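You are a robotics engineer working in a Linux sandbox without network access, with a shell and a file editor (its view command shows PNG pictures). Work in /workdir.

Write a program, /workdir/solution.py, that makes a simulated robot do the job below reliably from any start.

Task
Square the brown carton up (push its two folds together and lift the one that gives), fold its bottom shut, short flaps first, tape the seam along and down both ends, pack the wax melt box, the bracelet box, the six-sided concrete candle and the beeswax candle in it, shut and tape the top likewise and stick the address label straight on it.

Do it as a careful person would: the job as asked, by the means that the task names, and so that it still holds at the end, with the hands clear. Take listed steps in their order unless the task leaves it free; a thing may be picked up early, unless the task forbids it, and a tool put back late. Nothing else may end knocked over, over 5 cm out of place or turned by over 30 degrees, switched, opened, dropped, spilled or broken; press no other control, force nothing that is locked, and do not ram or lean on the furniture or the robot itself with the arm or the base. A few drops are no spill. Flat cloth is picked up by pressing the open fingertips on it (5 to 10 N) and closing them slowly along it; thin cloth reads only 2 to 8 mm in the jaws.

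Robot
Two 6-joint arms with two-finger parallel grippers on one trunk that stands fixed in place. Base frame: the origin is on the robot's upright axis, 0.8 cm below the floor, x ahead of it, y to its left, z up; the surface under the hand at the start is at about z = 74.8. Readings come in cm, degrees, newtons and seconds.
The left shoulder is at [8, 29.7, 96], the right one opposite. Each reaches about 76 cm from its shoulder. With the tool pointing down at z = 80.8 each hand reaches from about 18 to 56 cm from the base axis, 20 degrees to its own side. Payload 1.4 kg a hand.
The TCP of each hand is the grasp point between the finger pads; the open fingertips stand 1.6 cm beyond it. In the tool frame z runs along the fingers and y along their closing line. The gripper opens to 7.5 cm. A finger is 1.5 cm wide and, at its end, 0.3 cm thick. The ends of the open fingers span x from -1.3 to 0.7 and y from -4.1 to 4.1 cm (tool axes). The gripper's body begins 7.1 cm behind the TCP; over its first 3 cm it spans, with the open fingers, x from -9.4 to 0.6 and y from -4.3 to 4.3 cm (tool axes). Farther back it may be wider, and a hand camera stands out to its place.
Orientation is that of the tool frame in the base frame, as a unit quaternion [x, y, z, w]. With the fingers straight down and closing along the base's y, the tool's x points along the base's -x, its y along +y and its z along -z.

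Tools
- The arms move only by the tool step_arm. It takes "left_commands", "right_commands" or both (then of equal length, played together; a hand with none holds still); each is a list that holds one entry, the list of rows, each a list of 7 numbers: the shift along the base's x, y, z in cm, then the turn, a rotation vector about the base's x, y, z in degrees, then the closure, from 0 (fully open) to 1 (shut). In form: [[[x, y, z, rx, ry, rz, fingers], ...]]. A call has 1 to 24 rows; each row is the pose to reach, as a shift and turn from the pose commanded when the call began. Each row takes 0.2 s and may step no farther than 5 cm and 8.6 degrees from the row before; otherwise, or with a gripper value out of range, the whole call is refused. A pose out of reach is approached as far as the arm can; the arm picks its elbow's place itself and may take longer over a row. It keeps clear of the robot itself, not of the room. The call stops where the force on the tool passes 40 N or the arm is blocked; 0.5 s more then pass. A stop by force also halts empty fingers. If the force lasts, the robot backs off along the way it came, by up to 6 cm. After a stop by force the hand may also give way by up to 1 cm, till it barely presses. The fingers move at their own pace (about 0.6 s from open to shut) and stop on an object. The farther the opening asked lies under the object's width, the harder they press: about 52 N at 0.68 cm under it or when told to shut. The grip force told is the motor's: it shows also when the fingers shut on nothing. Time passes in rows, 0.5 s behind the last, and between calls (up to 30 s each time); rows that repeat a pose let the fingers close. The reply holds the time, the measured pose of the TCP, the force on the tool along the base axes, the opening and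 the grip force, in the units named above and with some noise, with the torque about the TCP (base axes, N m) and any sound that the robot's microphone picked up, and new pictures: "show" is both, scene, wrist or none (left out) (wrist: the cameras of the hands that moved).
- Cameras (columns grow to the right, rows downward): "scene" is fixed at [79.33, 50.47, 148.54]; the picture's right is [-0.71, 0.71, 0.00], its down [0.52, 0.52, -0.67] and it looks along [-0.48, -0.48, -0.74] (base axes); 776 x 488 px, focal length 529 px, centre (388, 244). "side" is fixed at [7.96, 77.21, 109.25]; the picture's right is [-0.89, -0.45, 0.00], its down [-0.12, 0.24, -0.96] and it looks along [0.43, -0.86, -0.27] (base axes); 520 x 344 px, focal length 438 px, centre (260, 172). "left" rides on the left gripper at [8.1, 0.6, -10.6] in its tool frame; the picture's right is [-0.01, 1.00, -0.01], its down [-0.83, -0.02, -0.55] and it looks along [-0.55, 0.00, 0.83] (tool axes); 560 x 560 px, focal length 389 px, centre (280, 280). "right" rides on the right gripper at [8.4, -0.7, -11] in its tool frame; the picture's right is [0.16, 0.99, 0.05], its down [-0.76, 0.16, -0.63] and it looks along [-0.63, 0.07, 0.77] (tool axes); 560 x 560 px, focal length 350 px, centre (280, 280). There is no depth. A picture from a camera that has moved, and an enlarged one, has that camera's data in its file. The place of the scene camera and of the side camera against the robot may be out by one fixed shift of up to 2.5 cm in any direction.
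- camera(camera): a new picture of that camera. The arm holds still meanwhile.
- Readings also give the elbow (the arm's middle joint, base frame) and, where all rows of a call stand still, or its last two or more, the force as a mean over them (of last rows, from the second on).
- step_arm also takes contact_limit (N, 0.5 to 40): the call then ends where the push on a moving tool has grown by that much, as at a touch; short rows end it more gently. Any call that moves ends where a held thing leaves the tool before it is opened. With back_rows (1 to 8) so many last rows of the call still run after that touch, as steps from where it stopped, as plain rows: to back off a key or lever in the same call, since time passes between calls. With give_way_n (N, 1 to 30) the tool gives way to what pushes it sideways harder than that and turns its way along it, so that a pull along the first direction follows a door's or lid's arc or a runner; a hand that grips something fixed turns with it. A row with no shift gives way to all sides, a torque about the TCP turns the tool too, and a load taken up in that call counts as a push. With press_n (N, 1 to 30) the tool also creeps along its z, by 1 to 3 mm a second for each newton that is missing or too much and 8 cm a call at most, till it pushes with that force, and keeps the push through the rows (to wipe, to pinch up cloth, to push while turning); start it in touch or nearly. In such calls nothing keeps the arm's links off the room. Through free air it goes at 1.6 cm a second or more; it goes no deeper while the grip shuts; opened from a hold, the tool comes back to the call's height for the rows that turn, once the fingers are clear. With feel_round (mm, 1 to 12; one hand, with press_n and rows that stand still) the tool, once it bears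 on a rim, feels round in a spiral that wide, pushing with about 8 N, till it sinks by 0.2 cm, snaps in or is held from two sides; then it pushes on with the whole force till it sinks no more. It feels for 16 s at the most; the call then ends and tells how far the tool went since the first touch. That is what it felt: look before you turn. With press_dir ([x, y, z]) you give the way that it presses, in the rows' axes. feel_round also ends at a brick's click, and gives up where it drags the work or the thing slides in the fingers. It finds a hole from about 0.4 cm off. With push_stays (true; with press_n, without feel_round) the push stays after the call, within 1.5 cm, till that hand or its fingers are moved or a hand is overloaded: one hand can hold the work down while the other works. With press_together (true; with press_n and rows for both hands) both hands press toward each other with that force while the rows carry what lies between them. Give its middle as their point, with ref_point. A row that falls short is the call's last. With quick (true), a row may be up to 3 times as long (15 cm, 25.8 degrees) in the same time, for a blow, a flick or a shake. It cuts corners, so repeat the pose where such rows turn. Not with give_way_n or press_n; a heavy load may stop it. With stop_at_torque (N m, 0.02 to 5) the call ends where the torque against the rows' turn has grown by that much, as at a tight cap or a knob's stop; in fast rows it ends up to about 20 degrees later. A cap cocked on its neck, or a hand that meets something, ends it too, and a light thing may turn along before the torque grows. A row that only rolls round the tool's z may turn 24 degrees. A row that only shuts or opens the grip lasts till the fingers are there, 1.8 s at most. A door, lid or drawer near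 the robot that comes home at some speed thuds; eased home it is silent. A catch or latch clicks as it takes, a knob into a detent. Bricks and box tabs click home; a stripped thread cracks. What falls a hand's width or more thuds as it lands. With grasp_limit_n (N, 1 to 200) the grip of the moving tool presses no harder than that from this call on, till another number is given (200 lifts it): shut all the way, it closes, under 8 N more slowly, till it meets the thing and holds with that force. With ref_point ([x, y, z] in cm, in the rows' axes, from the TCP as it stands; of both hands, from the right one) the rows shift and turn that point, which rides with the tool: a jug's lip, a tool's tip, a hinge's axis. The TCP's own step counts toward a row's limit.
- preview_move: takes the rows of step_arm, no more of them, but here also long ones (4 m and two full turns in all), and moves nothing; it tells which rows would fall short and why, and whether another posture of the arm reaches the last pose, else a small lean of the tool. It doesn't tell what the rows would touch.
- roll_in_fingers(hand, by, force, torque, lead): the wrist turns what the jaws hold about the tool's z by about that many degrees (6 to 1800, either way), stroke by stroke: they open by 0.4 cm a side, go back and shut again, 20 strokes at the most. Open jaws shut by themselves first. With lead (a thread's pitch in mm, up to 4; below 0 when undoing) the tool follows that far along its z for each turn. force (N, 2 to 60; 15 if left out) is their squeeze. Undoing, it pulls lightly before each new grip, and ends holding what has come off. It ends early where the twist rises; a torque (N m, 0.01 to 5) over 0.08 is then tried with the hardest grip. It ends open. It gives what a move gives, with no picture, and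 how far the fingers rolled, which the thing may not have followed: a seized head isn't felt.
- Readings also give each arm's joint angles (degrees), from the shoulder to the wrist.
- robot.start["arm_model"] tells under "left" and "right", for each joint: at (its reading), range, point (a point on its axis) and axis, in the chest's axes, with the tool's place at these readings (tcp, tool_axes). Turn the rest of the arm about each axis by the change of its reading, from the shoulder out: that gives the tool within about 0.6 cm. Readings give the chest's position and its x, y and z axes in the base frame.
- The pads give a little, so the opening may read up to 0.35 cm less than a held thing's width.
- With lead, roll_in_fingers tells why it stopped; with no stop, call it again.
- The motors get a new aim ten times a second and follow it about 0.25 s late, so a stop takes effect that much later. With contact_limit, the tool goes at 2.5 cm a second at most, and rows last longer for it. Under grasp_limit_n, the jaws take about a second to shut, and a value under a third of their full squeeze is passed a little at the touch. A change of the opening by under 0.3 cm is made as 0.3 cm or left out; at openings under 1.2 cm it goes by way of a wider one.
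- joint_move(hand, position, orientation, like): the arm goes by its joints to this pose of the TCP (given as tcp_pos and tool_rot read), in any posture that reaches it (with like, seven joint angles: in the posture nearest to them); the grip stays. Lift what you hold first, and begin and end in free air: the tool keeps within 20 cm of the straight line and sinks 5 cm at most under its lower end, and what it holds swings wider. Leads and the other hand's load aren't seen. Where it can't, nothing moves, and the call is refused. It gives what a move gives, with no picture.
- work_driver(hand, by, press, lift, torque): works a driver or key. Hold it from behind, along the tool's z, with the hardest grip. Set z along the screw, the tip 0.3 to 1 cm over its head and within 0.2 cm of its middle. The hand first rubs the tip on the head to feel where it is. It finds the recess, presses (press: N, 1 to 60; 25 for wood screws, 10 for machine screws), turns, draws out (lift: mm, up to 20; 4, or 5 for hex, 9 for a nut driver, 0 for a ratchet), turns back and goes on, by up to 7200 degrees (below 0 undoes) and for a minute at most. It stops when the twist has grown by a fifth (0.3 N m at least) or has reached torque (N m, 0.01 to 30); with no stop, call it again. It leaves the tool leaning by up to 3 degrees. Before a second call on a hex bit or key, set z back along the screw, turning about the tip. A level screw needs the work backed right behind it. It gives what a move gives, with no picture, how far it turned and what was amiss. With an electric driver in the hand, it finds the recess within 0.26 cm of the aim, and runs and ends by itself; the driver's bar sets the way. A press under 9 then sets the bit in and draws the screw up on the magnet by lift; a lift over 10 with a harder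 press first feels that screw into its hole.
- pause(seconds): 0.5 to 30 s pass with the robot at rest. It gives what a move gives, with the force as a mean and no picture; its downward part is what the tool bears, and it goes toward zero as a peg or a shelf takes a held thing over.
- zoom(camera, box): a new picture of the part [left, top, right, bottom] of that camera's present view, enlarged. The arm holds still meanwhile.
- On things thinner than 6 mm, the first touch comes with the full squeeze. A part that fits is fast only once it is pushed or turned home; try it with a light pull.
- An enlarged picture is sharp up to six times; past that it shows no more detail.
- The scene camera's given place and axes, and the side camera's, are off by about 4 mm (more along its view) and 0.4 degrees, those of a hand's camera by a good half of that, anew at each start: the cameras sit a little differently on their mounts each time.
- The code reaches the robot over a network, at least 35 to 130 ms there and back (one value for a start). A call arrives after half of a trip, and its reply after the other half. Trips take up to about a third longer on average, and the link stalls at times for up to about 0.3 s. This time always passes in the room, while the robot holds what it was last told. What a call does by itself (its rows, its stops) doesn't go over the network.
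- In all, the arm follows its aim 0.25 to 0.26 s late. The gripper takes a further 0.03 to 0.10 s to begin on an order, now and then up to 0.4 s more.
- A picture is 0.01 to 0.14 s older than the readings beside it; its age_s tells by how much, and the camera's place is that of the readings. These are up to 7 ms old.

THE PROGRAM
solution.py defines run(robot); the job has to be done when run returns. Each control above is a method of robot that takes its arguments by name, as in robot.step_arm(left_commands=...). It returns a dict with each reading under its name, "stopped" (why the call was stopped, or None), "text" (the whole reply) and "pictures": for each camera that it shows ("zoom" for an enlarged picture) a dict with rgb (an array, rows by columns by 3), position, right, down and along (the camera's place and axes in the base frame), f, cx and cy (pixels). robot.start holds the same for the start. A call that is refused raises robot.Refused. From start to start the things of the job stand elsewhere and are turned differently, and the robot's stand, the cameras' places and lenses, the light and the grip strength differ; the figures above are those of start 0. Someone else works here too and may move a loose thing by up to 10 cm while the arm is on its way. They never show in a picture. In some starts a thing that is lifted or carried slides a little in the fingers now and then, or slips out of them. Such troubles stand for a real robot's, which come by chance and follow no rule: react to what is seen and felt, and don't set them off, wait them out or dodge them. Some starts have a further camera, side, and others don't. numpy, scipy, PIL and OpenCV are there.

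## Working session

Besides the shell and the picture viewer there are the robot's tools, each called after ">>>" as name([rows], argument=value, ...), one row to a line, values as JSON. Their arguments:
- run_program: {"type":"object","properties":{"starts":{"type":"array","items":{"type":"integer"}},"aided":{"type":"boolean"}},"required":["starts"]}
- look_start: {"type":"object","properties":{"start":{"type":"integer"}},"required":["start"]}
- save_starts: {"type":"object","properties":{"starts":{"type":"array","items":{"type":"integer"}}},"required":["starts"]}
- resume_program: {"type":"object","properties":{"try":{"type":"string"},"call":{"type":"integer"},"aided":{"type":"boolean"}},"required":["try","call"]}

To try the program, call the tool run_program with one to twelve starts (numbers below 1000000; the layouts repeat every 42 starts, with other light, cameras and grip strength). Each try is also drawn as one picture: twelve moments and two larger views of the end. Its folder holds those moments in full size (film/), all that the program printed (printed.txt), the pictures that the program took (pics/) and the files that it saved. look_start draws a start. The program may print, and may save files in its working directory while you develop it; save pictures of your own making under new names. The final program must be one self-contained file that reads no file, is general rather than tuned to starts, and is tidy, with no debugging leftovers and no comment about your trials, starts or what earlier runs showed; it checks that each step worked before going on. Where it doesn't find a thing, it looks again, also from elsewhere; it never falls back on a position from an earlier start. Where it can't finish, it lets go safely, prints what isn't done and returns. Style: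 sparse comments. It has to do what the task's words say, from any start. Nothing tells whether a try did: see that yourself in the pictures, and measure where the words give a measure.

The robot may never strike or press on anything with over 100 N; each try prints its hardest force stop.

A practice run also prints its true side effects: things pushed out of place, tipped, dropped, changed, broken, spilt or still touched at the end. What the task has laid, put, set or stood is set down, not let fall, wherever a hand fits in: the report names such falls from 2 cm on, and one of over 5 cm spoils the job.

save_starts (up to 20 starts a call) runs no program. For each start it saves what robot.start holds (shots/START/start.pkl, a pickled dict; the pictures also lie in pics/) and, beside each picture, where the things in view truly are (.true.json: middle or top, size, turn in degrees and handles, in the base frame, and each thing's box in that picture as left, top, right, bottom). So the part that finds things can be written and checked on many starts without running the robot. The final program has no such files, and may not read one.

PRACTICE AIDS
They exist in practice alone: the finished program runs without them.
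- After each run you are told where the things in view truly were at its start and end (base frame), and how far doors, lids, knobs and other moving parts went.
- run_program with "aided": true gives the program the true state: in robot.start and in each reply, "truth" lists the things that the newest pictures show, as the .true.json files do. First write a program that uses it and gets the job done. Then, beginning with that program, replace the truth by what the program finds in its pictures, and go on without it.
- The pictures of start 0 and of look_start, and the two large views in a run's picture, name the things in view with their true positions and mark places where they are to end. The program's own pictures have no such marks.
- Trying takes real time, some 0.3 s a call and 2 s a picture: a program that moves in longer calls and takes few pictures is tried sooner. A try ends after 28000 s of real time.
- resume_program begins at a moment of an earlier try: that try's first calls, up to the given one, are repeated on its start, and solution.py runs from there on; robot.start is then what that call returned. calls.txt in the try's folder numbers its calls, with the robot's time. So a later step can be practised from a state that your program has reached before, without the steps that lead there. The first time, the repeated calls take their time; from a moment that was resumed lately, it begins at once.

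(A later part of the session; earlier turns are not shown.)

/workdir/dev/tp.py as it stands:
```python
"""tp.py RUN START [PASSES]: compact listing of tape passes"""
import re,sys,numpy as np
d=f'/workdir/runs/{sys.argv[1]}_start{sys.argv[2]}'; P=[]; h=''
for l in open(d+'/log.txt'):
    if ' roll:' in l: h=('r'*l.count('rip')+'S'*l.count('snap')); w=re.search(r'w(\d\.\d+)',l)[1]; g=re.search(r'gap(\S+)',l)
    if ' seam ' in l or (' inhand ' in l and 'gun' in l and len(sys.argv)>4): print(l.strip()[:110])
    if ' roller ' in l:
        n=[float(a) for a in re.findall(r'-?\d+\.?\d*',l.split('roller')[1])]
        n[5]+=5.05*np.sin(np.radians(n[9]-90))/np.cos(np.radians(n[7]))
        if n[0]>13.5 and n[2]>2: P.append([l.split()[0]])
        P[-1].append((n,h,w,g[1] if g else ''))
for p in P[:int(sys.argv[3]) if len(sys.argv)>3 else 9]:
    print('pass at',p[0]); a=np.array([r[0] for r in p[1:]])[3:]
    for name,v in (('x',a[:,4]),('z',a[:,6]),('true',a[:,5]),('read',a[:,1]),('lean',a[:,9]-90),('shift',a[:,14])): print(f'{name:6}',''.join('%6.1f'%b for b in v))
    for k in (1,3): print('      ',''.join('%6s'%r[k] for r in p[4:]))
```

```bash
cd /workdir && cat src/i_pack.py; python3 dev/tp.py 099 153 9 v | cut -c1-200 | head -150
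```

```text
# ---------------------------------------------------------------- packing and labelling

FLOOR, OVER_FLAPS = 2 * BOARD, TALL + FLAP + 2
SPREAD_FLAP = ((12, 0, 5.5), (0, 0, 5.5), (-20, 2, 5.5), (-45, 4, 5.3), (-70, 5, 5), (-95, 6, 4.5), (-110, 7, 4.3))
LABEL_SPOT = vec(-1, -3.1, 0)
LABEL_IN_JAWS = .01


def canted(good, grasp, rotvec):
    """The grasp as it sets the good down on one edge, which keeps the wrist off the long flaps."""
    S = turn(rotvec)
    return grasp._replace(point=dot(S, grasp.point[..., None, :]) + good.width / 2 * sin(norm(rotvec, axis=-1))[..., None] * Z,
                          R=S @ grasp.R)


def pinch_label(azimuth, dip, flip):
    """Level jaws on the free end of the label, at the corner that they come from."""
    z = toward(azimuth) * cos(dip)[..., None] - np.multiply.outer(sin(dip), Z)
    point = -5.6 * X - np.multiply.outer(np.clip(azimuth / 13, -2.6, 2.6), Y)
    return Aim(point, frame(z, np.multiply.outer(flip, Z)), by=ZERO)


def lay_label(azimuth, flip, top, height):
    """The label's far end comes to the carton first, and both its sides are level."""
    level = pinch_label(azimuth, 0 * azimuth, flip)
    return level._replace(point=level.point + LABEL_SPOT + np.multiply.outer(top + height, Z),
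                          R=turn(np.multiply.outer(6.5 * height, Y)) @ level.R)


def press_label(top, R, x, z, down=0.):
    return Aim(LABEL_SPOT + vec(x, 0, top + z), R, 1, -down * Z)


class Packer(Taper):
    def packing_site(self):
        sites = self.sites(range(36, 52), range(-4, 13), range(40, 86, 5))
        aims = {arm: [push_short_flap(arm.side, TALL, *stage) for stage in ((-110, 0, 4.3, -1), (-85, 0, 9.5), (100, 0, 4.3))]
                for arm in self.rig.arms}
        aims[self.right] += [pinch_right_flap(TALL), above(pinch_right_flap(TALL), 5)]
        aims[self.left] += [Aim(vec(5 * end, 0, z), leaning(-12, 90 + 90 * end, 90 + 90 * end)) for end in (-1, 1) for z in (2, 19)]
        cost = norm((sites - vec(44, 2, self.level, 45)) / vec(10, 10, 1, 30), axis=1)
        flared = seen_from_base(sites[:, None], Aim(FOOTPRINT * (1.7, 1, 0), np.eye(3))).point
        cost += sum(lack(norm(flared - good.x[:3], axis=-1).min(1), 7) for good in self.goods) / 3
        return self.choose_site(sites, cost, FOOTPRINT, aims)

    def open_top(self):
        """Bends the short flaps outward, which leaves room for the hand."""
        carton, arms = self.carton, self.rig.arms
        self.watch(*arms)
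        self.carry(self.packing_site())

        def both(*stages):
            return {arm: [push_short_flap(arm.side, TALL, *stage, -1) for stage in stages] for arm in arms}

        for _ in range(3):
            for arm, (aim,) in both((9, 0, 10)).items():
                self.go(arm, carton.x, aim)
            self.play(carton.x, both(*SPREAD_FLAP), .7)
            self.rig.wait(6)
            self.play(carton.x, both((-80, 0, 4.5), (-40, 0, 6), (-20, 0, 10)), 1.5)
            carton.x[[NEAR_FLAP, FAR_FLAP]] = -60
            self.watch(*arms)
            if carton.x[[NEAR_FLAP, FAR_FLAP]].max() < -45:
                return
        raise Failed('the top flaps do not stay open')

    def slot(self, good):
        """The boxes go on each other at the far end, the concrete candle to the near end, the tall one between."""
        lower, upper, concrete, _ = self.goods
        furthest = LONG / 2 - .7 - good.length / 2
        if good is lower:
            return vec(furthest, -.5, FLOOR)
        if good is upper:
            return vec(min(furthest, lower.packed[0]), lower.packed[1], FLOOR + lower.height)
        if good is concrete:
            return vec(-furthest, -1.8, FLOOR)
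        return vec((concrete.packed[0] + lower.packed[0]) / 2 - 1.3, 1.5, FLOOR)

    def plan_packing(self, good):
        """A grasp, the grasp once the good is lifted, the cant to set it down with, and its slot."""
        arm, box, tall = self.left, good.period == 180, good.height > good.length
        if good.x[5]:
            return self.restage(good)
        tilts, alongs = grid(range(-25, 16, 5), np.linspace(0, .33, 4) * good.length if box else [0])
        rolls, cants = grid(range(0, 360, good.period), (0, -10, 10) if box else [0])
        up = grasp_on(good, *np.broadcast_arrays(tilts[:, None], rolls, cants, alongs[:, None]))
        picks = self.grasp_flaws(good, good.x, up, self.screens(good)) + abs(cants) / 20
        g, way, x, y, lean = grid(range(len(tilts)), np.add.outer((0, 180), [0] if box else (0, -10, 10)),
                                  np.linspace(-.9, .9, 7) if tall else (0, -.3), (0, -.5, .5, -1, 1),
                                  [0] if tall else (0, -6, 6, -11, 11))
        g = g.astype(int)
        k, ideal = picks.argmin(1)[g], self.slot(good)
        slots = np.c_[ideal + np.c_[x * np.sign(ideal[0]), y, 0 * x], way - rolls[k]]
        leans = lean[:, None] * toward(rolls[k])
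        down = canted(good, grasp_on(good, tilts[g], rolls[k], 0, alongs[g]), leans)
        sites = self.carton.site_of(slots)
        q = postures(arm, sites, [above(down, height) for height in (0, 4, 8, 12)])
        cost = picks.min(1)[g] + abs(y) / 4 + alongs[g] / 10 + abs(tilts[g]) / 100 + abs(lean) / 25
        cost += 2 * lack(self.room_for(good, sites, dots(self.screens(good, self.carton))), 1.8) if tall else abs(x)
        best, flaw = self.rig.choose({arm: q}, cost, 1.3, opening=good.width + .6, shape=self.screens(good), alone=True)
        g, k = g[best], k[best]
        log('pack', good.name, slots[best], 'flaw %.1f pick %.1f' % (flaw, picks[g, k]), margin(q[best]).round(), self.rig.gap(arm, q[best], good.width + .6, self.screens(good), True), tilts[g], alongs[g], cants[k], lean[best], self.room_for(good, sites[best], dots(self.screens(good, self.carton))).round(1))
        if picks[g, k] + flaw > 3 and not good.restaged or picks[g, k] > HOPELESS:
            return self.restage(good)
        return (*(grasp_on(good, tilts[g], rolls[k], cant, alongs[g]) for cant in (cants[k], 0)), leans[best], slots[best])

    def follow_carton(self):
        for good in self.goods:
            if good.packed is not None:
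                good.x[:4] = self.carton.site_of(good.packed)

    def pack_one(self, good):
        carton, arm = self.carton, self.left
        _, grasp, lean, slot = self.pick(good, lambda: self.plan_packing(good))
        leaned, flaps = canted(good, grasp, lean), carton.x[5:]
        for _ in range(3):
            before = carton.x
            self.go(arm, carton.site_of(slot), above(leaned, OVER_FLAPS - slot[2]), .7)
            self.watch()
            carton.x[5:] = flaps
            if norm((carton.x - before)[:2]) < 1:
                break
        self.play(carton.site_of(slot), {arm: [above(leaned, 12.5 - slot[2])]}, 1.5)
        grasp = canted(good, self.in_hand(good, grasp), lean)
        found = fit(standing_carton, carton.x, STANDING_SPREAD, [self.rig.view(arm)], .8, slack=.3)
        log('refine', found.evidence, found.x - carton.x, miss(carton, found.x))
        if found.evidence > .35:
            carton.x = np.r_[found.x[:5], flaps]
        self.follow_carton()
        self.lower_into_slot(good, grasp, slot)

    def lower_into_slot(self, good, grasp, slot):
        """The low goods are drawn up to the end walls, to leave room for the tall one."""
        carton, arm = self.carton, self.left
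        site, hover, low = carton.site_of(slot), above(grasp, 11.5 - slot[2]), above(grasp, .25)
        self.play(site, {arm: [hover]})
        track = self.settle(arm, site, hover)
        self.play(track, {arm: [low]}, contact_limit=22)
        log('lag', (arm.point(PAD) - seen_from_base(site, low).point) @ spin(carton.x[3]))
        if self.short_of(arm, site, low) > .8:
            self.play(track, {arm: [hover]}, 1.5)
            raise Failed(f'the {good.name} does not get down to its place')
        tuck = np.r_[.5 * np.sign(slot[0]) * toward(carton.x[3]), 0] * (good.height < good.length)
        self.play(track + tuck, {arm: [low]})
        self.release(good, site + tuck, good.width + 1)
        good.packed = carton.slot_of(good.x)
        self.play(track, {arm: [hover]}, 1.5)
        close_view = self.rig.view(arm)
        self.play(track, {arm: [above(grasp, OVER_FLAPS - slot[2] - grasp.point[2])]}, 2)
        if not self.recognise(good, [close_view, self.rig.look(arm, good.middle, 30, 75)], 3):
            raise Failed(f'the {good.name} is not where it was set down')
        good.packed = carton.slot_of(good.x)
        log('packed', good.packed, slot)

    def pack(self):
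        self.clear_long_flaps(15)
        self.rig.stand_by(self.right)
        for good in self.goods:
            good.restaged &= self.rig.attempt < 2
            if good.packed is None:
                self.pack_one(good)
        self.things = [thing for thing in self.things if thing not in self.goods]

    def fold_top_short_flaps(self):
        self.watch(*self.rig.arms)
        self.clear_long_flaps()
        if not any(self.bend_short_flaps(angle, 8) > 48 for angle in (100, 106, 110)):
            raise Failed('the short flaps do not stay folded')

    def plan_label(self, top):
        """The grasp on the label, and the aim that lays it."""
        arm, carton = self.right, self.carton
        azimuth, dip, flip, height = grid(range(-50, 61, 5), (8, 12, 16, 22), (1, -1), (1.6, 2.2, 2.8, 3.4))
        grasp, lay = pinch_label(azimuth, dip, flip), lay_label(azimuth, flip, top, height)
        q = np.concatenate([postures(arm, self.feeder.x, [grasp, above(grasp, 0, 4), above(grasp, 8, 3)]),
                            postures(arm, carton.x, [lay, above(lay, 0, 7), above(lay, 6)])], 1)
        gaps = self.rig.gap(arm, q, 1.2, carton.shape, True)
        cost = (abs(azimuth - 25) / 60 + abs(dip - 12) / 12 + abs(height - 2) / 2
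                + lack(gaps[:, :3].min(1), 1.5) + lack(gaps[:, 3:].min(1), .7))
        best, flaw = self.rig.choose({arm: q}, cost, 1.5, opening=2, shape=self.obstacles(self.feeder, carton), alone=True)
        log('label', flaw, azimuth[best], dip[best], flip[best], height[best], margin(q[best]).round(), gaps[best])
        return one_of(grasp, best), one_of(lay, best)

    def plan_pressing(self, top):
        """How the left fingers get at the label while the right ones hold it."""
        tilt, azimuth, roll = grid(range(20, 66, 5), range(-140, -19, 10), range(-60, 61, 20))
        R = leaning(tilt, azimuth, azimuth + roll)
        q = postures(self.left, self.carton.x, [press_label(top, R, x, z) for x, z in ((3, 5), (0, 2), (0, 0))])
        best, flaw = self.rig.choose({self.left: q}, abs(tilt - 35) / 80 + abs(roll) / 120, 1.5, opening=0,
                                     shape=self.obstacles(self.carton))
        log('press', flaw, tilt[best], azimuth[best], roll[best], margin(q[best]).round())
        return partial(press_label, top, R[best])

    def take_label(self, grasp):
        arm, site = self.right, self.feeder.x
        ready = above(grasp, 0, 4)._replace(grip=closure(2 + self.rig.attempt / 2))
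        self.go(arm, site, ready)
        track = self.settle(arm, site, ready)
        self.play(track, {arm: [grasp]})
        self.rig.grip(arm, 1, 20)
        if arm.width < LABEL_IN_JAWS:
            self.rig.grip(arm, ready.grip)
            self.play(track, {arm: [ready]})
            raise Failed('the label is not in the fingers')
        self.play(track, {arm: [above(grasp, 2, 1)]}, .5)
        self.play(track, {arm: [above(grasp, 8, 3)]})
        arm.carry(upright([cuboid(-4, 5.7, -3.8, 3.8, 4, 8)], site))

    def label(self):
        rig, left, right = self.rig, self.left, self.right
        top = rim_height(self.carton.x) + BOARD
        if not len(right.load) or right.width < LABEL_IN_JAWS:
            right.let_go()
            self.find(right, self.feeder)
            grasp, self.laying = self.plan_label(top)
            self.take_label(grasp)
        self.watch(left)
        rig.stand_by(left)
        site, lay = self.carton.x, self.laying
        self.go(right, site, above(lay, 6), .6)
        track = self.settle(right, site, above(lay, 6))
        self.play(track, {right: [lay]}, .6)
        right.let_go()
        press = self.plan_pressing(top)
        self.go(left, site, press(3.4, 5))
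        self.play(site, {left: [press(3.4, 0), press(3.4, 0, 9)]}, .7, rest=4)
        away = unit((lay.point - press(3.4, 0).point) * (X + Y))
        self.play(track, {right: [lay._replace(grip=.85)]}, rest=4)
        self.play(track, {right: [lay._replace(point=lay.point + far * away - low * Z) for far, low in ((3.5, .7), (6.5, 0))]}, .6)
        self.play(site, {left: [press(3.4, 2), press(0, 2), press(0, 0), press(0, 0, 8)]}, .7)
        self.play(site, {left: [press(0, 2), press(-4, 2), press(-4, 0), press(-4, 0, 8), press(-4, 5)]}, .7)
        rig.stand_by(right)
        self.find_label()

    def find_label(self):
        """Where the label lies on the carton."""
        views = self.watch(*self.rig.arms)
        spot = self.carton.site_of(np.r_[LABEL_SPOT + (rim_height(self.carton.x) + BOARD) * Z, 0])
        found = best_fit(label_shape, search(label_shape, spot, 5, range(-24, 25, 8), views), (1, 1, 0, 5), views)
        log('stuck', found.evidence, (found.x[:3] - self.carton.x[:3]) @ spin(spot[3]), found.x[3] - spot[3])
        if found.evidence < SURE:
            raise Failed('the label is not on the carton')
        return found.x

    def smooth_label(self):
        site, arm = self.find_label(), self.left
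        self.rig.stand_by(self.right)
        R = self.plan_pressing(site[2] - self.level)(0, 0).R
        spots = [vec(x, y, 0) for y in (1.8, -1.8) for x in np.sign(y) * vec(4.3, 0, -4.3)]
        self.go(arm, site, Aim(spots[0] + 4 * Z, R, 1))
        self.play(site, {arm: [Aim(spot + up * Z, R, 1, -down * Z) for spot in spots
                               for up, down in ((1.5, 0), (0, 0), (0, 10), (0, 10), (0, 10), (1.5, 0))]})
        self.rig.stand_by(arm)
        if abs(site[3] - self.carton.x[3]) > 6:
            print('The label is not quite straight.')
99 187s inhand tape gun 0.52 [-0.  -0.2 -0.1  0.1  0.2 -0.6] ERR[0.2 0.2 0.1] 16
227 470s inhand tape gun 0.57 [ 0.2 -0.1 -0.1  0.1 -0.5  0.2] ERR[ 0.5 -0.1  0.1] 15
231 481s inhand tape gun 0.29 [ 0.2 -0.  -0.1 -0.   2.6  0.2] ERR[ 2.6  0.2 -0. ] -38
231 481s inhand tape gun 0.63 [ 0.2 -0.1 -0.1 -0.1  2.8 -0.3] ERR[ 2.5  0.2 -0.2] -38
233 483s seam 0.52 [0.75 0.   0.  ]
247 503s inhand tape gun 0.28 [ 0.   0.1 -0.   0.1  1.1  0.7] ERR[ 2.4  0.5 -0.1] -37
247 503s inhand tape gun 0.55 [ 0.   0.  -0.  -0.   1.1  0.5] ERR[ 2.3  0.5 -0.2] -37
276 563s inhand tape gun 0.42 [-0.1 -0.4 -0.  -0.1 11.  -2.5] ERR[-0.2  0.5 -0.7] 16
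296 591s inhand tape gun 0.61 [ 0.1 -0.1 -0.1  0.  -0.8  0.3] ERR[ 0.8 -0.1  0. ] 12
301 606s inhand tape gun 0.27 [-0.2 -0.7  0.2 -0.1 11.2 -1.8] ERR[ 1.3  0.5 -0.6] -41
301 606s inhand tape gun 0.63 [ 0.1 -0.1 -0.1 -0.1  2.1 -0.3] ERR[ 2.1  0.5 -0.1] -41
302 606s seam 0.42 [ 1.61 -0.86  0.  ]
316 628s inhand tape gun 0.27 [ 0.   0.  -0.  -0.   1.1  0.5] ERR[ 2.4  0.5 -0.2] -38
316 628s inhand tape gun 0.57 [ 0.1  0.  -0.  -0.   1.   0.5] ERR[ 2.4  0.5 -0.2] -38
344 689s inhand tape gun 0.48 [ 0.1 -0.  -0.1 -0.1  2.1 -0.9] ERR[ 0.5 -0.2  0.1] 14
370 732s inhand tape gun 0.46 [-0.1 -0.1 -0.2 -0.   1.  -0.1] ERR[0.1 0.2 0.1] 30
384 748s inhand tape gun 0.59 [-0.  -0.1  0.   0.1 -0.5 -0. ] ERR[-0.1  0.2  0.2] 29
388 758s inhand tape gun 0.28 [ 0.5  0.1 -0.2  0.1 -3.5  0.5] ERR[ 2.9  1.  -0.3] -35
388 758s inhand tape gun 0.53 [-0.1 -0.1  0.   0.1 -0.7 -0.3] ERR[ 2.4  0.7 -0.2] -35
389 758s seam 0.34 [ 1.93 -1.    0.  ]
403 781s inhand tape gun 0.28 [ 0.3  0.1 -0.1 -0.1 -0.   0.5] ERR[ 3.3  0.8 -0.3] -38
403 781s inhand tape gun 0.59 [ 0.2  0.1 -0.1 -0.   0.1  0.5] ERR[ 3.3  0.7 -0.2] -38
432 844s inhand tape gun 0.55 [ 0.1 -0.   0.2 -0.4  3.9 -0.5] ERR[0.  0.2 0.1] 31
452 872s inhand tape gun 0.58 [ 0.3 -0.  -0.2  0.1 -3.3  0.3] ERR[0.1 0.4 0.3] 30
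456 880s inhand tape gun 0.27 [-0.1 -0.1 -0.1 -0.   2.  -0.4] ERR[ 3.1  0.5 -0.2] -42
456 880s inhand tape gun 0.49 [ 0.1 -0.  -0.1 -0.   1.6 -0.4] ERR[ 3.3  0.6 -0.2] -42
457 880s seam 0.32 [2.21 0.78 0.  ]
471 903s inhand tape gun 0.26 [-0.1 -0.   0.1 -0.  12.2  0.1] ERR[ 2.7  1.4 -0.3] -41
471 903s inhand tape gun 0.54 [ 0.1  0.  -0.   0.   0.9  0.8] ERR[ 3.4  0.8 -0.3] -41
499 964s inhand tape gun 0.53 [ 0.2 -0.  -0.1 -0.5  1.1 -0.3] ERR[0.2 0.3 0. ] 31
519 992s inhand tape gun 0.59 [ 0.2 -0.1  0.   0.1 -0.6  0. ] ERR[ 0.2 -0.   0.1] 31
523 1002s inhand tape gun 0.28 [ 0.2 -0.1  0.   0.  -0.4 -0.1] ERR[ 3.3  0.5 -0.1] -37
523 1002s inhand tape gun 0.53 [ 0.2 -0.1  0.   0.1 -0.4 -0.1] ERR[ 3.3  0.5 -0.1] -37
524 1002s seam 0.25 [0.18 0.56 0.  ]
538 1026s inhand tape gun 0.26 [ 0.1  0.  -0.  -0.   1.3  0.4] ERR[ 2.9  0.5 -0.1] -40
538 1026s inhand tape gun 0.56 [ 0.1  0.  -0.   0.   1.3  0.4] ERR[ 2.9  0.5 -0.1] -40
571 1104s inhand tape gun 0.53 [ 0.   0.1 -0.1 -0.6  1.6 -0.5] ERR[0.2 0.1 0. ] 32
591 1131s inhand tape gun 0.58 [ 0.1 -0.1  0.1  0.1 -0.8  0.3] ERR[ 0.1 -0.1  0.1] 30
595 1140s inhand tape gun 0.27 [ 0.1 -0.1  0.1  0.1 -1.1  0.2] ERR[ 2.8  0.5 -0.1] -38
595 1140s inhand tape gun 0.54 [ 0.1 -0.1  0.   0.1 -1.   0.1] ERR[ 2.8  0.5 -0.1] -38
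596 1140s seam 0.37 [1.72 1.09 0.  ]
610 1164s inhand tape gun 0.26 [ 0.1 -0.  -0.  -0.   2.3 -0. ] ERR[ 3.   0.6 -0.3] -40
610 1164s inhand tape gun 0.42 [ 0.3  0.1  0.1  0.1  4.9 -0.1] ERR[ 3.   0.9 -0.4] -40
639 1224s inhand tape gun 0.51 [ 0.2  0.  -0.1 -0.6  5.3 -0.5] ERR[0.1 0.2 0.1] 32
pass at 234
x        12.5  12.4  12.3   9.2   8.5   8.0   7.6   7.8   7.9   7.9   9.2   5.9   2.7  -0.5  -3.4  -6.7  -6.8  -7.9  -9.3 -10.2 -12.5 -12.4 -12.1 -12.1 -12.1 -12.3 -12.2 -12.5 -16.8
z        -4.0  -3.3  -0.9   0.9   0.9   1.2   0.8   2.0   1.9   1.8   0.8   0.9   0.9   1.0   0.9   0.8   0.7   0.7   0.7   0.7  -1.1  -1.9  -2.4  -4.6  -6.8  -6.0  -5.8  -5.7  -6.7
true      0.1   0.4   0.6   2.7   2.3   0.5   0.6  -0.6   0.0   0.1   0.5  -0.2  -0.0  -0.9  -1.1  -1.6  -1.4  -1.0  -0.8  -0.8  -1.0  -1.3  -1.5  -1.5  -1.4  -1.0  -0.9  -0.6   0.3
read      0.1  -0.4  -0.6   1.4   1.1  -0.7  -0.3  -1.3  -0.1  -0.0   0.2   0.0   0.4   0.1   0.1  -0.2   0.2  -0.2  -0.0  -0.1   0.1  -0.3  -0.2  -0.3  -0.2  -0.4  -0.6  -0.3   0.5
lean      0.0   0.0  -1.0   3.0   4.0   3.0   3.0   1.0   1.0   1.0   1.0   2.0   3.0   2.0   2.0   0.0  -1.0  -1.0  -1.0   0.0  -1.0  -2.0  -2.0  -3.0  -3.0  -2.0  -3.0  -3.0  -2.0
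shift    -0.0   0.3   0.6  -0.7  -1.8  -1.4  -1.1  -0.3  -0.3  -0.2  -0.4  -1.1  -1.3  -1.3  -1.0  -0.5  -0.3  -0.1  -0.1  -0.1  -0.2   0.0   0.1   0.3   0.4   0.6   1.0   1.2   0.9
            r           r     r           r                             r     r     r     r     r     r           r                                                     S            
                                              2.1         2.6   2.6   2.4   3.0   1.8   2.1                                                                                 2.2      
pass at 303
x        12.4  12.5  12.2  10.8   8.3   7.2   7.4   7.2   7.1   7.1   7.8   4.9   1.6  -1.7  -4.7  -7.9  -8.0  -9.3 -10.6 -12.9 -12.6 -12.3 -12.2 -12.3 -12.3 -12.3 -12.5 -17.0
z        -3.5  -2.1  -1.8   0.6   1.0   0.9   1.1   2.3   1.9   1.9   0.9   0.9   0.9   1.0   1.0   0.9   0.8   0.8   0.9  -0.9  -1.6  -1.9  -3.9  -6.3  -5.4  -5.2  -5.0  -6.3
true      2.1   2.4   2.8   3.8   4.0   2.6   2.7   1.7   2.7   2.7   2.9   1.7   1.6   1.3   0.9   0.2   0.4   1.2   1.2   1.1   0.7   0.6   0.7   0.5   1.1   1.4   1.4   2.1
read     -0.4  -0.4  -0.4   0.6   0.5  -1.1  -0.2  -1.3   0.2   0.2   0.3  -0.2   0.2   0.3   0.1  -0.3   0.1  -0.0  -0.0   0.0  -0.3  -0.2  -0.4  -0.3  -0.2  -0.3  -0.3   0.3
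lean      0.0   0.0  -2.0   0.0   2.0   2.0   2.0   0.0   1.0   1.0   1.0   2.0   2.0   3.0   2.0   0.0   0.0   0.0   0.0  -1.0  -2.0  -3.0  -3.0  -4.0  -2.0  -2.0  -3.0  -2.0
shift     0.2   0.4   0.6  -0.2  -1.0  -0.9  -0.8  -0.0  -0.1  -0.2  -0.4  -1.0  -1.1  -1.3  -1.0  -0.5  -0.2  -0.2  -0.2  -0.2   0.0   0.1   0.4   0.6   0.7   0.9   1.1   0.9
                                                                                          r    rr     r           r                       r     r     r         rSS            
                                        2.9   1.2   2.4   1.7   1.7   1.4         1.9   1.7   2.8                                                               2.2   0.9      
pass at 390
x        12.2  12.4  12.4  11.1   9.0   7.9   7.4   7.6   6.6   6.6   7.5   4.3   1.0  -2.2  -4.9  -7.7  -8.0  -9.1 -10.6 -11.4 -13.0 -13.4 -12.2 -12.3 -12.3 -12.3 -12.1 -12.7 -16.6
z        -3.5  -2.8  -1.6   0.7   0.9   1.0   0.9   2.0   1.5   1.5   0.9   0.9   0.9   0.8   0.9   0.9   0.8   0.8   0.7   0.2  -1.0  -1.6  -1.1  -3.4  -5.9  -5.6  -4.9  -4.9  -5.9
true      1.3   2.0   2.0   2.7   2.6   2.0   1.4   1.1   2.2   2.2   3.0   1.7   1.5   0.7   0.2  -0.3  -0.3   0.6   0.4   0.1   0.1   0.9   0.1   0.2   0.4   0.4   0.8   0.8   1.8
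read     -1.1  -0.6  -0.9  -0.5  -0.5  -1.0  -2.0  -2.1  -0.6  -0.7   0.1  -0.7  -0.3  -0.8  -0.7  -0.8  -0.5  -0.7  -0.8  -1.2  -1.0  -0.3  -1.0  -0.7  -0.6  -0.9  -1.3  -1.4   0.0
lean      0.0  -1.0  -2.0   0.0   1.0   1.0   1.0  -1.0   0.0   0.0   2.0   3.0   3.0   3.0   2.0   0.0   0.0   0.0   0.0  -2.0  -3.0  -2.0  -3.0  -3.0  -3.0  -2.0  -2.0  -3.0  -2.0
shift     0.2   0.2   0.3  -0.3  -1.0  -1.3  -0.5   0.4   0.3   0.2  -0.3  -1.0  -1.2  -1.2  -0.8  -0.4  -0.2  -0.2  -0.1   0.2   0.4   0.1   0.3   0.3   0.3   0.4   0.8   1.2   0.7
            r                                  rS                                        rS     r    rr           r                                   r     r           S            
                                        2.2   2.2   2.8   1.4   1.4   1.0   2.9   1.0   1.3   2.2                                                                     2.5   1.2      
pass at 458
x        12.3  12.3  12.2  11.0   8.4   7.5   6.8   7.3   6.7   6.9   7.5   4.5   1.3  -1.8  -4.9  -7.8  -7.8  -9.0 -10.5 -12.8 -12.7 -12.3 -12.2 -12.2 -12.3 -12.5 -12.6 -16.6
z        -3.2  -2.9  -1.5   0.9   1.0   1.0   0.9   2.0   1.6   2.2   1.0   0.9   0.9   0.9   0.8   0.8   0.7   0.9   0.8  -1.0  -1.4  -1.9  -4.1  -6.0  -5.5  -5.1  -4.9  -6.0
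true      3.2   3.7   3.9   4.6   4.5   3.7   3.2   2.6   3.9   3.6   4.3   2.5   2.5   1.5   1.6   0.7   0.7   1.6   1.5   1.4   1.2   1.0   0.9   1.1   1.3   1.7   1.6   2.7
read      0.2   0.8   0.5   1.2   0.8   0.3  -0.5  -0.7   1.1   0.7   1.3   0.6   0.9   0.7   1.1   0.5   0.9   0.8   0.6   0.8   0.5   0.4   0.3   0.4   0.5   0.1  -0.1   1.3
lean      0.0  -1.0  -1.0   1.0   2.0   2.0   2.0  -1.0   1.0   0.0   2.0   3.0   3.0   3.0   3.0   1.0   0.0   0.0   0.0  -1.0  -2.0  -2.0  -3.0  -3.0  -2.0  -2.0  -3.0  -2.0
shift     0.3   0.3   0.4  -0.4  -0.9  -1.2  -0.5   0.3   0.1   0.1  -0.3  -0.9  -1.1  -1.1  -0.9  -0.5  -0.3  -0.3  -0.3  -0.3  -0.2   0.0   0.2   0.4   0.5   0.9   1.4   0.8
                                                                                                     rr                 r                 r     r     r           S            
                                  3.0   1.4   1.1   1.9   0.7   1.1   0.5   2.0   0.9   0.9   1.7                                                               2.4   1.1      
pass at 525
x        12.5  12.4  12.5  10.7   9.2   7.5   7.3   7.0   7.1   7.2   7.4   4.7   1.5  -1.8  -4.6  -7.7  -7.6  -8.7  -9.9 -10.2 -11.6 -13.8 -14.1 -12.0 -12.1 -12.2 -12.2 -12.1 -12.6 -16.2
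z        -3.4  -2.9  -1.6   0.8   1.0   1.0   0.9   1.4   1.8   1.9   1.0   0.8   0.9   0.9   0.9   0.7   0.9   0.8   0.8   1.0   0.1  -0.9  -1.7  -0.4  -3.4  -5.7  -5.6  -5.1  -5.1  -6.2
true      2.7   3.7   3.7   4.2   4.4   3.5   3.4   2.8   3.3   3.3   3.3   2.3   2.3   1.5   0.9   0.4   0.6   1.4   1.2   0.7   1.3   1.5   1.9   0.5   1.6   1.6   1.7   1.5   1.6   2.5
read      0.3   0.9   0.5   1.1   1.2  -0.0   0.1  -0.4   0.7   0.7   0.6   0.7   1.0   0.8   0.8   0.6   1.0   0.6   0.4  -0.2   0.3   1.0   1.2   0.0   1.1   1.0   0.5   0.0  -0.0   1.3
lean     -1.0  -1.0  -1.0   0.0   5.0   2.0   1.0  -1.0  -1.0  -1.0   1.0   2.0   3.0   3.0   1.0   0.0   0.0   0.0  -1.0  -3.0  -3.0  -6.0  -6.0  -5.0  -2.0  -2.0  -2.0  -3.0  -3.0  -2.0
shift     0.3   0.2   0.3  -0.4  -1.2  -1.3  -0.9  -0.3  -0.2  -0.2  -0.2  -0.9  -1.1  -1.1  -0.8  -0.4  -0.2  -0.2   0.0   0.6   0.8   0.6   0.3   0.8   0.5   0.3   0.4   0.8   1.3   0.8
                                                                                                r    rr                 r                                   r           r     S            
                                        1.4   0.2   0.8   0.6   0.7   0.8   1.7   0.3   0.2   1.7                                                                           2.5   1.1      
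pass at 597
x        12.4  12.4  12.2   9.5   8.5   7.9   7.4   8.2   6.9   6.9   7.7   4.5   1.5  -1.6  -4.6  -7.1  -7.6  -7.9  -8.9 -10.2 -12.6 -12.7 -12.3 -12.1 -12.3 -12.3 -12.4 -12.5 -16.5
z        -3.7  -2.7  -2.1   1.1   1.0   0.9   0.9   2.7   1.4   1.4   1.0   1.0   0.9   0.9   0.9   0.9   0.8   1.0   0.9   1.0  -1.0  -1.5  -2.2  -3.7  -5.9  -5.8  -5.4  -5.3  -6.2
true      2.9   3.8   3.7   5.5   4.5   2.9   3.7   2.2   4.2   4.2   4.7   3.6   2.9   2.2   2.2   1.5   1.7   2.1   2.1   3.1   3.2   2.8   2.1   2.8   2.8   2.9   2.7   2.7   4.4
read      0.2   0.9   0.3   1.8   0.7  -0.8   0.2  -1.2   0.8   0.8   1.1   1.1   0.8   0.6   0.9   0.4   1.1  -0.1   0.0   0.9   1.3   0.9   0.4   1.1   0.8   0.7   0.1  -0.8   0.8
lean     -1.0  -1.0   2.0   3.0   6.0   1.0   2.0  -3.0  -1.0  -1.0   2.0   4.0   4.0   3.0   3.0   0.0   0.0  -2.0  -3.0  -4.0  -3.0  -2.0  -5.0  -2.0  -2.0   0.0  -1.0  -3.0  -1.0
shift     0.2   0.1   0.3  -0.8  -1.3  -0.9  -0.6   0.5   0.5   0.4   0.2  -0.8  -0.8  -0.7  -0.5   0.0   0.2   0.7   1.1   1.0   0.6   0.5   0.7   0.5   0.4   0.4   0.7   1.7   1.1
                                                                                                                                                                                     
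                                  2.4   1.6   0.0   1.6   0.0   0.0   0.4   1.0  -0.0  -0.2   1.1                                                                     2.8   1.1      
```

```bash
cd /workdir && cat src/e_survey.py; dev/l.sh 099 153 0 1 260
```

```text
# ---------------------------------------------------------------- finding things

TABLE_LEVEL = 74.5
SURE = .5
GOODS = (('wax melt box', box_parts, (8.62, 5.27, 2.64), 180),
         ('bracelet box', box_parts, (7.61, 5.58, 3.04), 180),
         ('concrete candle', hex_parts, (5.77, 5., 4.31), 60),
         ('beeswax candle', pillar_parts, (4.21, 4.21, 7.6), 15))


class Thing:
    """A model, its parameters as last seen, how far they may be off, and the turns to try in a search."""

    held, grasp, packed, upset, restaged = None, None, None, False, False

    def __init__(self, name, model, x, spread, yaws):
        self.name, self.model, self.x, self.spread, self.yaws = name, model, vec(x), vec(spread), yaws

    def guesses(self, reach, views, count):
        return search(self.model, self.x, reach, self.yaws, views, self.spread[0], count)

    def see(self, x, views):
        self.x = x

    @property
    def shape(self):
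        return self.model(self.x)

    @property
    def middle(self):
        points = corners(self.shape)
        return (points.min(0) + points.max(0)) / 2


class Carton(Thing):
    def __init__(self, x):
        super().__init__('carton', lying_carton, x, (1.5, 1.5, 0, 5, 0), range(-30, 31, 6))

    def site_of(self, slot):
        return np.concatenate([self.x[:3] + slot[..., :3] @ spin(self.x[3]).T, self.x[3] + slot[..., 3:]], -1)

    def slot_of(self, site):
        return np.r_[(site[:3] - self.x[:3]) @ spin(self.x[3]), site[3:4] - self.x[3]]

    def holds(self, point):
        return bool((abs(self.slot_of(point)[:2]) < (LONG / 2, SHORT / 2)).all())


class Good(Thing):
    """One of the things to pack. Like the gun, it is gripped across its y axis; discs cover it from above."""

    side, squeeze, weight, tilt, foot = 1, 14, 0., -5, 0.
    drops, pivots, play, slack = [0], (0, -12, 12), (.6, .15, .6, 1, 5, 1), .3

    def __init__(self, name, parts, size, period, level):
        super().__init__(name, partial(rigid, parts(*size)), (0, 0, level, 0, 0, 0, 1),
                         (1, 1, 0, 8, 0, 0, .04), range(0, period, 15))
        self.nominal, self.period = vec(size), period

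    length = property(lambda self: self.nominal[0] * self.x[6])
    width = property(lambda self: self.nominal[1] * self.x[6])
    height = property(lambda self: self.nominal[2] * self.x[6])
    span = property(lambda self: self.length if self.x[5] else self.width)
    hold = property(lambda self: (.75 * self.height - .3) * Z)
    held_parts = property(lambda self: self.model(np.r_[np.zeros(5), self.x[5:]]))

    def guesses(self, reach, views, count):
        """A candle that has been upset may lie on its side."""
        if not self.upset or self.period == 180:
            return super().guesses(reach, views, count)
        topple = vec(0, 0, self.width / 2, 0, 0, 90, 0)
        standing = self.x - self.x[5] / 90 * topple
        return (search(self.model, standing, reach, self.yaws, views, 1, count)
                + search(self.model, standing + topple, reach, range(0, 360, 15), views, 1, 2 * count))

    def see(self, x, views):
        ways = [x, x + np.r_[self.height * attitude(x)[:, 2], 180, 0, 0, 0]] if x[5] and self.period == 60 else [x]
        self.x = max(ways, key=lambda x: evidence(self.model(x)[-1:], views, self.model(x)[:-1], .5))

    @property
    def discs(self):
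        if self.period < 180:
            return vec([(0, 0, self.length / 2)])
        return vec([(end * self.length / 4, 0, .62 * self.width) for end in (-1, 1)])


class Gun(Thing):
    side, squeeze, weight, tilt, foot = -1, 200, 4., 43, 2.9
    drops, pivots, play, slack = (0, 1.6, 2.8), (0, -6, 6, 12), (.3, .3, .2, .5, 2, 2), .6
    held_parts = [*GUN_PARTS[:-1], SIDE_PLATE, HANDLE_END]
    period, span, height, hold = 360, 2., 5.7, vec(-5.1, -1.9, -1.2)
    discs = vec((-14, -1.9, 2), (-10, -1.9, 2.5), (-5, -1.9, 2.5), (3.7, .9, 5.4), (9, -3, 3), (13.5, -4, 2.5))

    def __init__(self, level):
        super().__init__('tape gun', partial(rigid, GUN_PARTS), (0, 0, level + self.foot, 0, 0, 0, 1),
                         (1.5, 1.5, 0, 6, 0, 0, 0), range(-108, 109, 12))


class Bench:
    """What stands where, as the cameras tell it."""

    def __init__(self, robot):
        self.rig = Rig(robot, self.obstacles)
        self.left, self.right = self.rig.arms
        self.level, self.things = TABLE_LEVEL, []
        self.fixed = [cuboid(14, 120, -90, 90, 60, TABLE_LEVEL + 11), cuboid(62, 120, -50, 50, 60, TABLE_LEVEL + 30)]

    def obstacles(self, *but):
        return self.fixed + self.screens(*but)

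    def screens(self, *but):
        return [solid for thing in self.things if not thing.held and thing not in but for solid in thing.shape]

    def on_table(self, x, y):
        return vec(x, y, self.level)

    def survey(self):
        rig, views, overviews = self.rig, [], []
        for arm in rig.arms:
            rig.stand_by(rig.other(arm))
            postures = []
            for distance in (44, 38, 34, 32, 32, 32):
                views.append(rig.look(arm, self.on_table(45, 0), distance, 55, None, postures))
                postures.append(arm.q)
            for x, y in ((52, 24), (42, 48)):
                overviews.append(rig.look(arm, self.on_table(x, y * arm.side), 42, 65))
        rig.stand_by(self.right)
        views.append(rig.scene(self.on_table(47, 0), 26))
        overviews += [rig.scene(self.on_table(47, y), radius) for y, radius in ((34, 28), (-36, 28), (0, 70))]
        self.find_carton(views)
        for view in overviews:
            view.put(view.locate())
        self.find_table([views[0], views[6], *overviews[1::2], overviews[-1]])
        self.gun, self.goods = Gun(self.level), [Good(*good, self.level) for good in GOODS]
        self.feeder = Thing('label', feeder_shape, (0, 0, self.level + 7.5, 0), (1.5, 1.5, .2, 6), range(-96, 97, 12))
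        self.find_all(self.right, [self.gun, self.feeder], [*overviews[2:4], overviews[5]], views)
        self.find_all(self.left, self.goods, [views[0], *overviews[:2], overviews[4]], views[1:])
        self.fixed, self.gun_home = furniture_shape(self.table), self.gun.x[:4].copy()

    def find_table(self, views):
        guesses = search(table_shape, (*self.on_table(26, 0), 0), vec(14, 28), range(-12, 13, 2), views, 2, 8)
        found = best_fit(table_shape, guesses, (3, 3, 0, 3), views, window=2)
        log('table', found.evidence, found.x)
        if found.evidence < .4:
            raise Failed('the table was not found')
        self.table = found.x

    def inset(self, points):
        """How far the points lie inside the free part of the table."""
        local = (points - self.table[:3]) @ spin(self.table[3])
        return np.minimum(22.5 - abs(local[..., 0] - 22.5), TABLE_WIDTH / 2 - abs(local[..., 1]))

    def table_half(self, arm):
        """The middle and the half sizes of the free part on the arm's side."""
        middle = self.on_table(0, 29 * arm.side)
        middle[0] = 22 - (middle - self.table[:3]) @ toward(self.table[3])
        return middle[:2], vec(28, 38)

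    def find_all(self, arm, things, views, further=(), areas=()):
        """Searches the areas and then the arm's half of the table, each time looking from elsewhere."""
        missing = list(things)
        for attempt, (middle, reach) in enumerate([*areas, *[self.table_half(arm)] * 4]):
            if attempt:
                spots = middle + reach * self.rig.random.normal(np.stack(grid((-.45, .45), (-.45, .45)), -1), .1)
                views, further = [self.rig.look(arm, self.on_table(*spot), 36) for spot in spots], views
            found, screens = [], self.screens(*missing)
            for thing in missing:
                thing.x, thing.upset = np.r_[middle, thing.x[2:]], thing.upset or attempt > 1
                for x in thing.guesses(reach, views, 7):
                    best = sorted([*views, *further], key=lambda view: -len(view.support(thing.model(x))))[:5]
                    found.append((fit(thing.model, x, thing.spread, best, thing.spread[0], screens), thing))
            for result, thing in sorted(found, key=lambda item: -item[0].evidence):
                if thing in missing and self.accept(arm, thing, result, views):
                    missing.remove(thing)
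                    self.things += [thing] * (thing not in self.things)
            if not missing:
                return
        raise Failed(f'the {missing[0].name} was not found')

    def accept(self, arm, thing, found, views):
        """Takes the find for the thing; a doubtful one has to stand a second look."""
        if found.evidence < SURE or not self.plausible(thing, found, views):
            return False
        log(thing.name, round(found.evidence, 2), found.x, miss(thing, found.x))
        before = thing.x
        thing.see(found.x, views)
        if found.evidence > SURE + .08 or self.recognise(thing, [self.rig.look(arm, thing.middle)]):
            return True
        thing.x = before
        return False

    def plausible(self, thing, found, views):
        """On the table, not where another thing is seen as well, nor in the carton unless it was put there."""
        middle, carton = corners(thing.model(found.x)[:1]).mean(0), self.carton
        if self.inset(middle) < -5:
            return False
        if thing is not carton and carton.model is standing_carton and carton.holds(middle) != (thing.packed is not None):
            return False
        rivals = [other for other in self.things if other not in (thing, carton) and clearance(middle[None], 0, other.shape) < .5]
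        return all(fit(other.model, other.x, other.spread, views).evidence < found.evidence - .15 for other in rivals)

    def recognise(self, thing, views, reach=0):
        """Updates the thing's place if the views show it there or within reach."""
        guesses = [thing.x, *thing.guesses(reach, views, 3)] if reach else [thing.x]
        spread = thing.spread * (np.arange(len(thing.x)) < 5)
        found = best_fit(thing.model, guesses, spread, views, screens=self.screens(thing))
        log('see', thing.name, round(found.evidence, 2), found.x, miss(thing, found.x))
        if found.evidence < SURE - .05 or not self.plausible(thing, found, views):
            return False
        thing.see(found.x, views)
        return True

    def find(self, arm, thing, distance=28.):
        """Looks at the thing anew, since it may have been moved."""
        views = [self.rig.look(arm, thing.middle, distance), self.rig.scene(thing.middle, 24)]
        if not self.recognise(thing, views, 13):
            self.find_all(arm, [thing], views, areas=[(thing.x[:2], vec(21, 21))] * 3)
        return views[:1]

    def find_carton(self, views):
        """Finds the flat carton, which also serves as the pattern for calibrating arms and cameras."""
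        def sight(view, guesses, window):
            return best_fit(lying_carton, guesses, (3, 3, 1, 5, 0), [view], window=window, slack=12)

        guess, best = vec(*self.on_table(45, 5), -90, FLAT), Fit(0, None, None)
        for view in views[::6] + views[1::3]:
            found = sight(view, search(lying_carton, guess, (21, 28), range(-88, 90, 8), [view], 2, 3), 2)
            best = max(best, found, key=lambda found: found.evidence)
            if best.evidence > .55:
                break
        *by_hand, scene = views
        sightings = [sight(view, search(lying_carton, best.x, 7, (-6, 0, 6), [view], 1.5, 2), 1.5) for view in by_hand]
        x = self.calibrate(best.x, views, sightings)
        reverse = x + vec(*SHORT * toward(x[3]), 180, 0)
        if evidence(lying_carton(reverse), by_hand) > evidence(lying_carton(x), by_hand) + .02:
            x = reverse
        around = x + np.stack(grid((-2.5, 0, 2.5), (-2.5, 0, 2.5), [0], [0], [0]), -1)
        sightings = [*(sight(view, [x], .7) for view in by_hand), sight(scene, around, 1.5)]
        log('rev', evidence(lying_carton(reverse), by_hand), evidence(lying_carton(x), by_hand), vec([s.evidence for s in sightings]))
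        x = self.calibrate(x, views, sightings)
        self.level = x[2]
        self.carton = Carton(x)
        self.things = [self.carton]

    def calibrate(self, guess, views, sightings):
        """Sets the errors of arms and cameras under which the sightings agree, and returns what they show."""
        rig = self.rig

        def marks(x, place):
            points = upright([vec([-10, -12, 0], [-10, 12, 0], [25, 12, 0], [25, -12, 0], [7, 0, 15])], x)[0]
            return (points - place[0]) @ place[1]

        def residuals(state):
            for arm, error in zip(rig.arms, state[:36].reshape(2, -1) * ARM_ERROR):
                arm.assume(error)
            rig.scene_error = state[36:42] * SCENE_ERROR
            x[:4] = guess[:4] + 10 * state[42:]
            misses = vec([(marks(x, view.locate()) - points).ravel() for view, points in seen]) / .35
            size = dot(misses, misses)[:, None] / 40 + 1e-9
            return np.r_[state, (misses * np.sqrt(np.log1p(size) / size)).ravel()]

        seen = [(view, marks(found.x, found.places[0])) for view, found in zip(views, sightings) if found.evidence > .35]
        if len(seen) < 8:
            raise Failed('the carton was not found')
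        x = guess.copy()
        r = residuals(least_squares(residuals, np.zeros(46), ftol=1e-3).x)
        log('calibrated', x, len(seen), norm(r[:42]), norm(r[46:].reshape(-1, 15), axis=1).round(1))
        if norm(r[:42]) > 8:
            raise Failed('the views of the carton do not agree')
        for view in views:
            view.put(view.locate())
        return x
0 0s == 0 survey
1 3s stand_by:799 R[27.5 -42.2 101.] F[3 -2 4] w7.50 m7 C[38.3,5.1,74.2] y-98 t0 w2/178 B0,-,0,0 T0,-,0,- 
2 5s look:852 L[35. 9.4 98.] F[-5 0 0] w7.50 m5 C[38.3,5.1,74.2] y-98 t0 w2/178 B0,-,0,0 T0,-,0,- 
4 10s look:852 L[36.2 8.8 92.4] F[3 -5 0] w7.50 m18 C[38.3,5.1,74.2] y-98 t0 w2/178 B0,-,0,0 T0,-,0,0 
6 12s look:852 L[48.3 5.9 91.2] F[-8 6 -3] w7.50 m10 C[38.3,5.1,74.2] y-98 t0 w2/178 B0,-,0,0 T0,-,0,0 
9 20s look:852 L[37.2 6.9 91.5] F[5 -2 -2] w7.50 m16 C[38.3,5.1,74.2] y-98 t0 w2/178 B0,-,0,0 T0,-,0,0 
11 23s look:852 L[38.3 -5.8 91.7] F[-8 7 -3] w7.50 m6 C[38.3,5.1,74.2] y-98 t0 w2/178 B0,-,0,0 T0,-,0,0 
13 28s look:852 L[33.7 -0.8 90.8] F[0 0 2] w7.50 m5 C[38.3,5.1,74.2] y-98 t0 w2/178 B0,-,0,0 T0,-,0,0 
15 30s look:852 L[40.9 17. 93.8] F[4 -6 -1] w7.50 m9 C[38.3,5.1,74.2] y-98 t0 w2/178 B0,-,0,- T0,-,0,0 
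17 32s look:852 L[38.1 36. 98.1] F[4 -4 0] w7.50 m12 C[38.3,5.1,74.2] y-98 t0 w2/178 B0,-,0,0 T0,-,0,- 
19 38s stand_by:799 L[14.2 53.4 101.] F[2 4 4] w7.50 m16 C[38.3,5.1,74.2] y-98 t0 w-/178 B-,-,-,0 T-,-,-,0 
20 40s look:852 R[36.1 -12.7 99.8] F[-7 -1 -3] w7.50 m19 C[38.3,5.1,74.2] y-98 t0 w2/178 B0,-,0,0 T0,-,0,0 
22 45s look:852 R[33.5 -8.4 93.5] F[4 5 0] w7.50 m21 C[38.3,5.1,74.2] y-98 t0 w2/178 B0,-,0,0 T0,-,0,0 
24 48s look:852 R[35.7 4.9 91.1] F[-2 -8 1] w7.50 m13 C[38.3,5.1,74.2] y-98 t0 w2/178 B0,-,0,0 T0,-,0,0 
27 55s look:852 R[37.4 2.8 91.1] F[-6 -7 -2] w7.50 m11 C[38.3,5.1,74.2] y-98 t0 w2/178 B0,-,0,0 T0,-,0,0 
29 58s look:852 R[34.6 -4.8 91.9] F[3 4 1] w7.50 m16 C[38.3,5.1,74.2] y-98 t0 w2/178 B0,-,0,0 T0,-,0,0 
31 61s look:852 R[48.8 -13. 92.] F[2 -1 2] w7.50 m10 C[38.3,5.1,74.2] y-98 t0 w2/178 B-,-,0,0 T0,-,0,0 
33 64s look:852 R[45.5 -38.5 98.7] F[-1 0 -2] w7.50 m9 C[38.3,5.1,74.2] y-98 t0 w-/178 B-,-,-,0 T-,-,-,0 
35 66s look:852 R[34. -55.5 96.3] F[1 -7 0] w7.50 m11 C[38.3,5.1,74.2] y-98 t0 w-/- B-,-,-,- T-,-,-,- 
37 72s stand_by:799 R[27.6 -42.3 101.] F[3 -2 3] w7.50 m12 C[38.3,5.1,74.2] y-98 t0 w-/178 B-,-0,-,0 T-,-,-,0 
41 72s calibrated [38.53 5.31 73.72 -97.01 2.1] 11 5.051433382033604 [1.5 1.1 1.4 2.5 1.5 2.6 1.9 10. 3.9 2. 4.7]
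41 72s rev 0.2572526946988927 0.3750188974800325 [0.43 0.41 0.57 0.49 0.44 0.48 0.57 0.56 0.51 0.5 0.53 0.67 0.61]
41 72s calibrated [38.29 5.27 73.91 -97.74 2.1] 13 4.719985884081385 [1.2 0.9 1.3 1.2 1.5 2.4 1.6 2.1 2.4 3. 2.8 7.1 0.6]
41 72s table 0.6344890801849196 [20.21 -4.33 73.91 -6.29]
41 72s tape gun 0.69 [38.82 -31.63 76.81 8.72 0. 0. 1.] ERR[0.1 0.4 -0.1] -0
41 72s label 0.66 [44.95 -46.84 81.42 -6.37] ERR[0.4 0.4 -0.1] -0
41 72s wax melt box 0.76 [57.5 -0.15 73.91 12.81 0. 0. 1.01] ERR[0.3 0.3 -0.1] -0 k0.99
41 72s beeswax candle 0.76 [37.74 28.66 73.91 1.26 0. 0. 1.04] ERR[-0.2 0.4 -0.2] 2 k0.96
41 72s bracelet box 0.72 [50.09 20.49 73.91 61.03 0. 0. 1.01] ERR[-0.1 0.2 -0.1] 0 k0.99
41 72s concrete candle 0.61 [38.4 39.64 73.91 25.55 0. 0. 1.06] ERR[-0.1 0.3 -0.1] -0 k1.00
```

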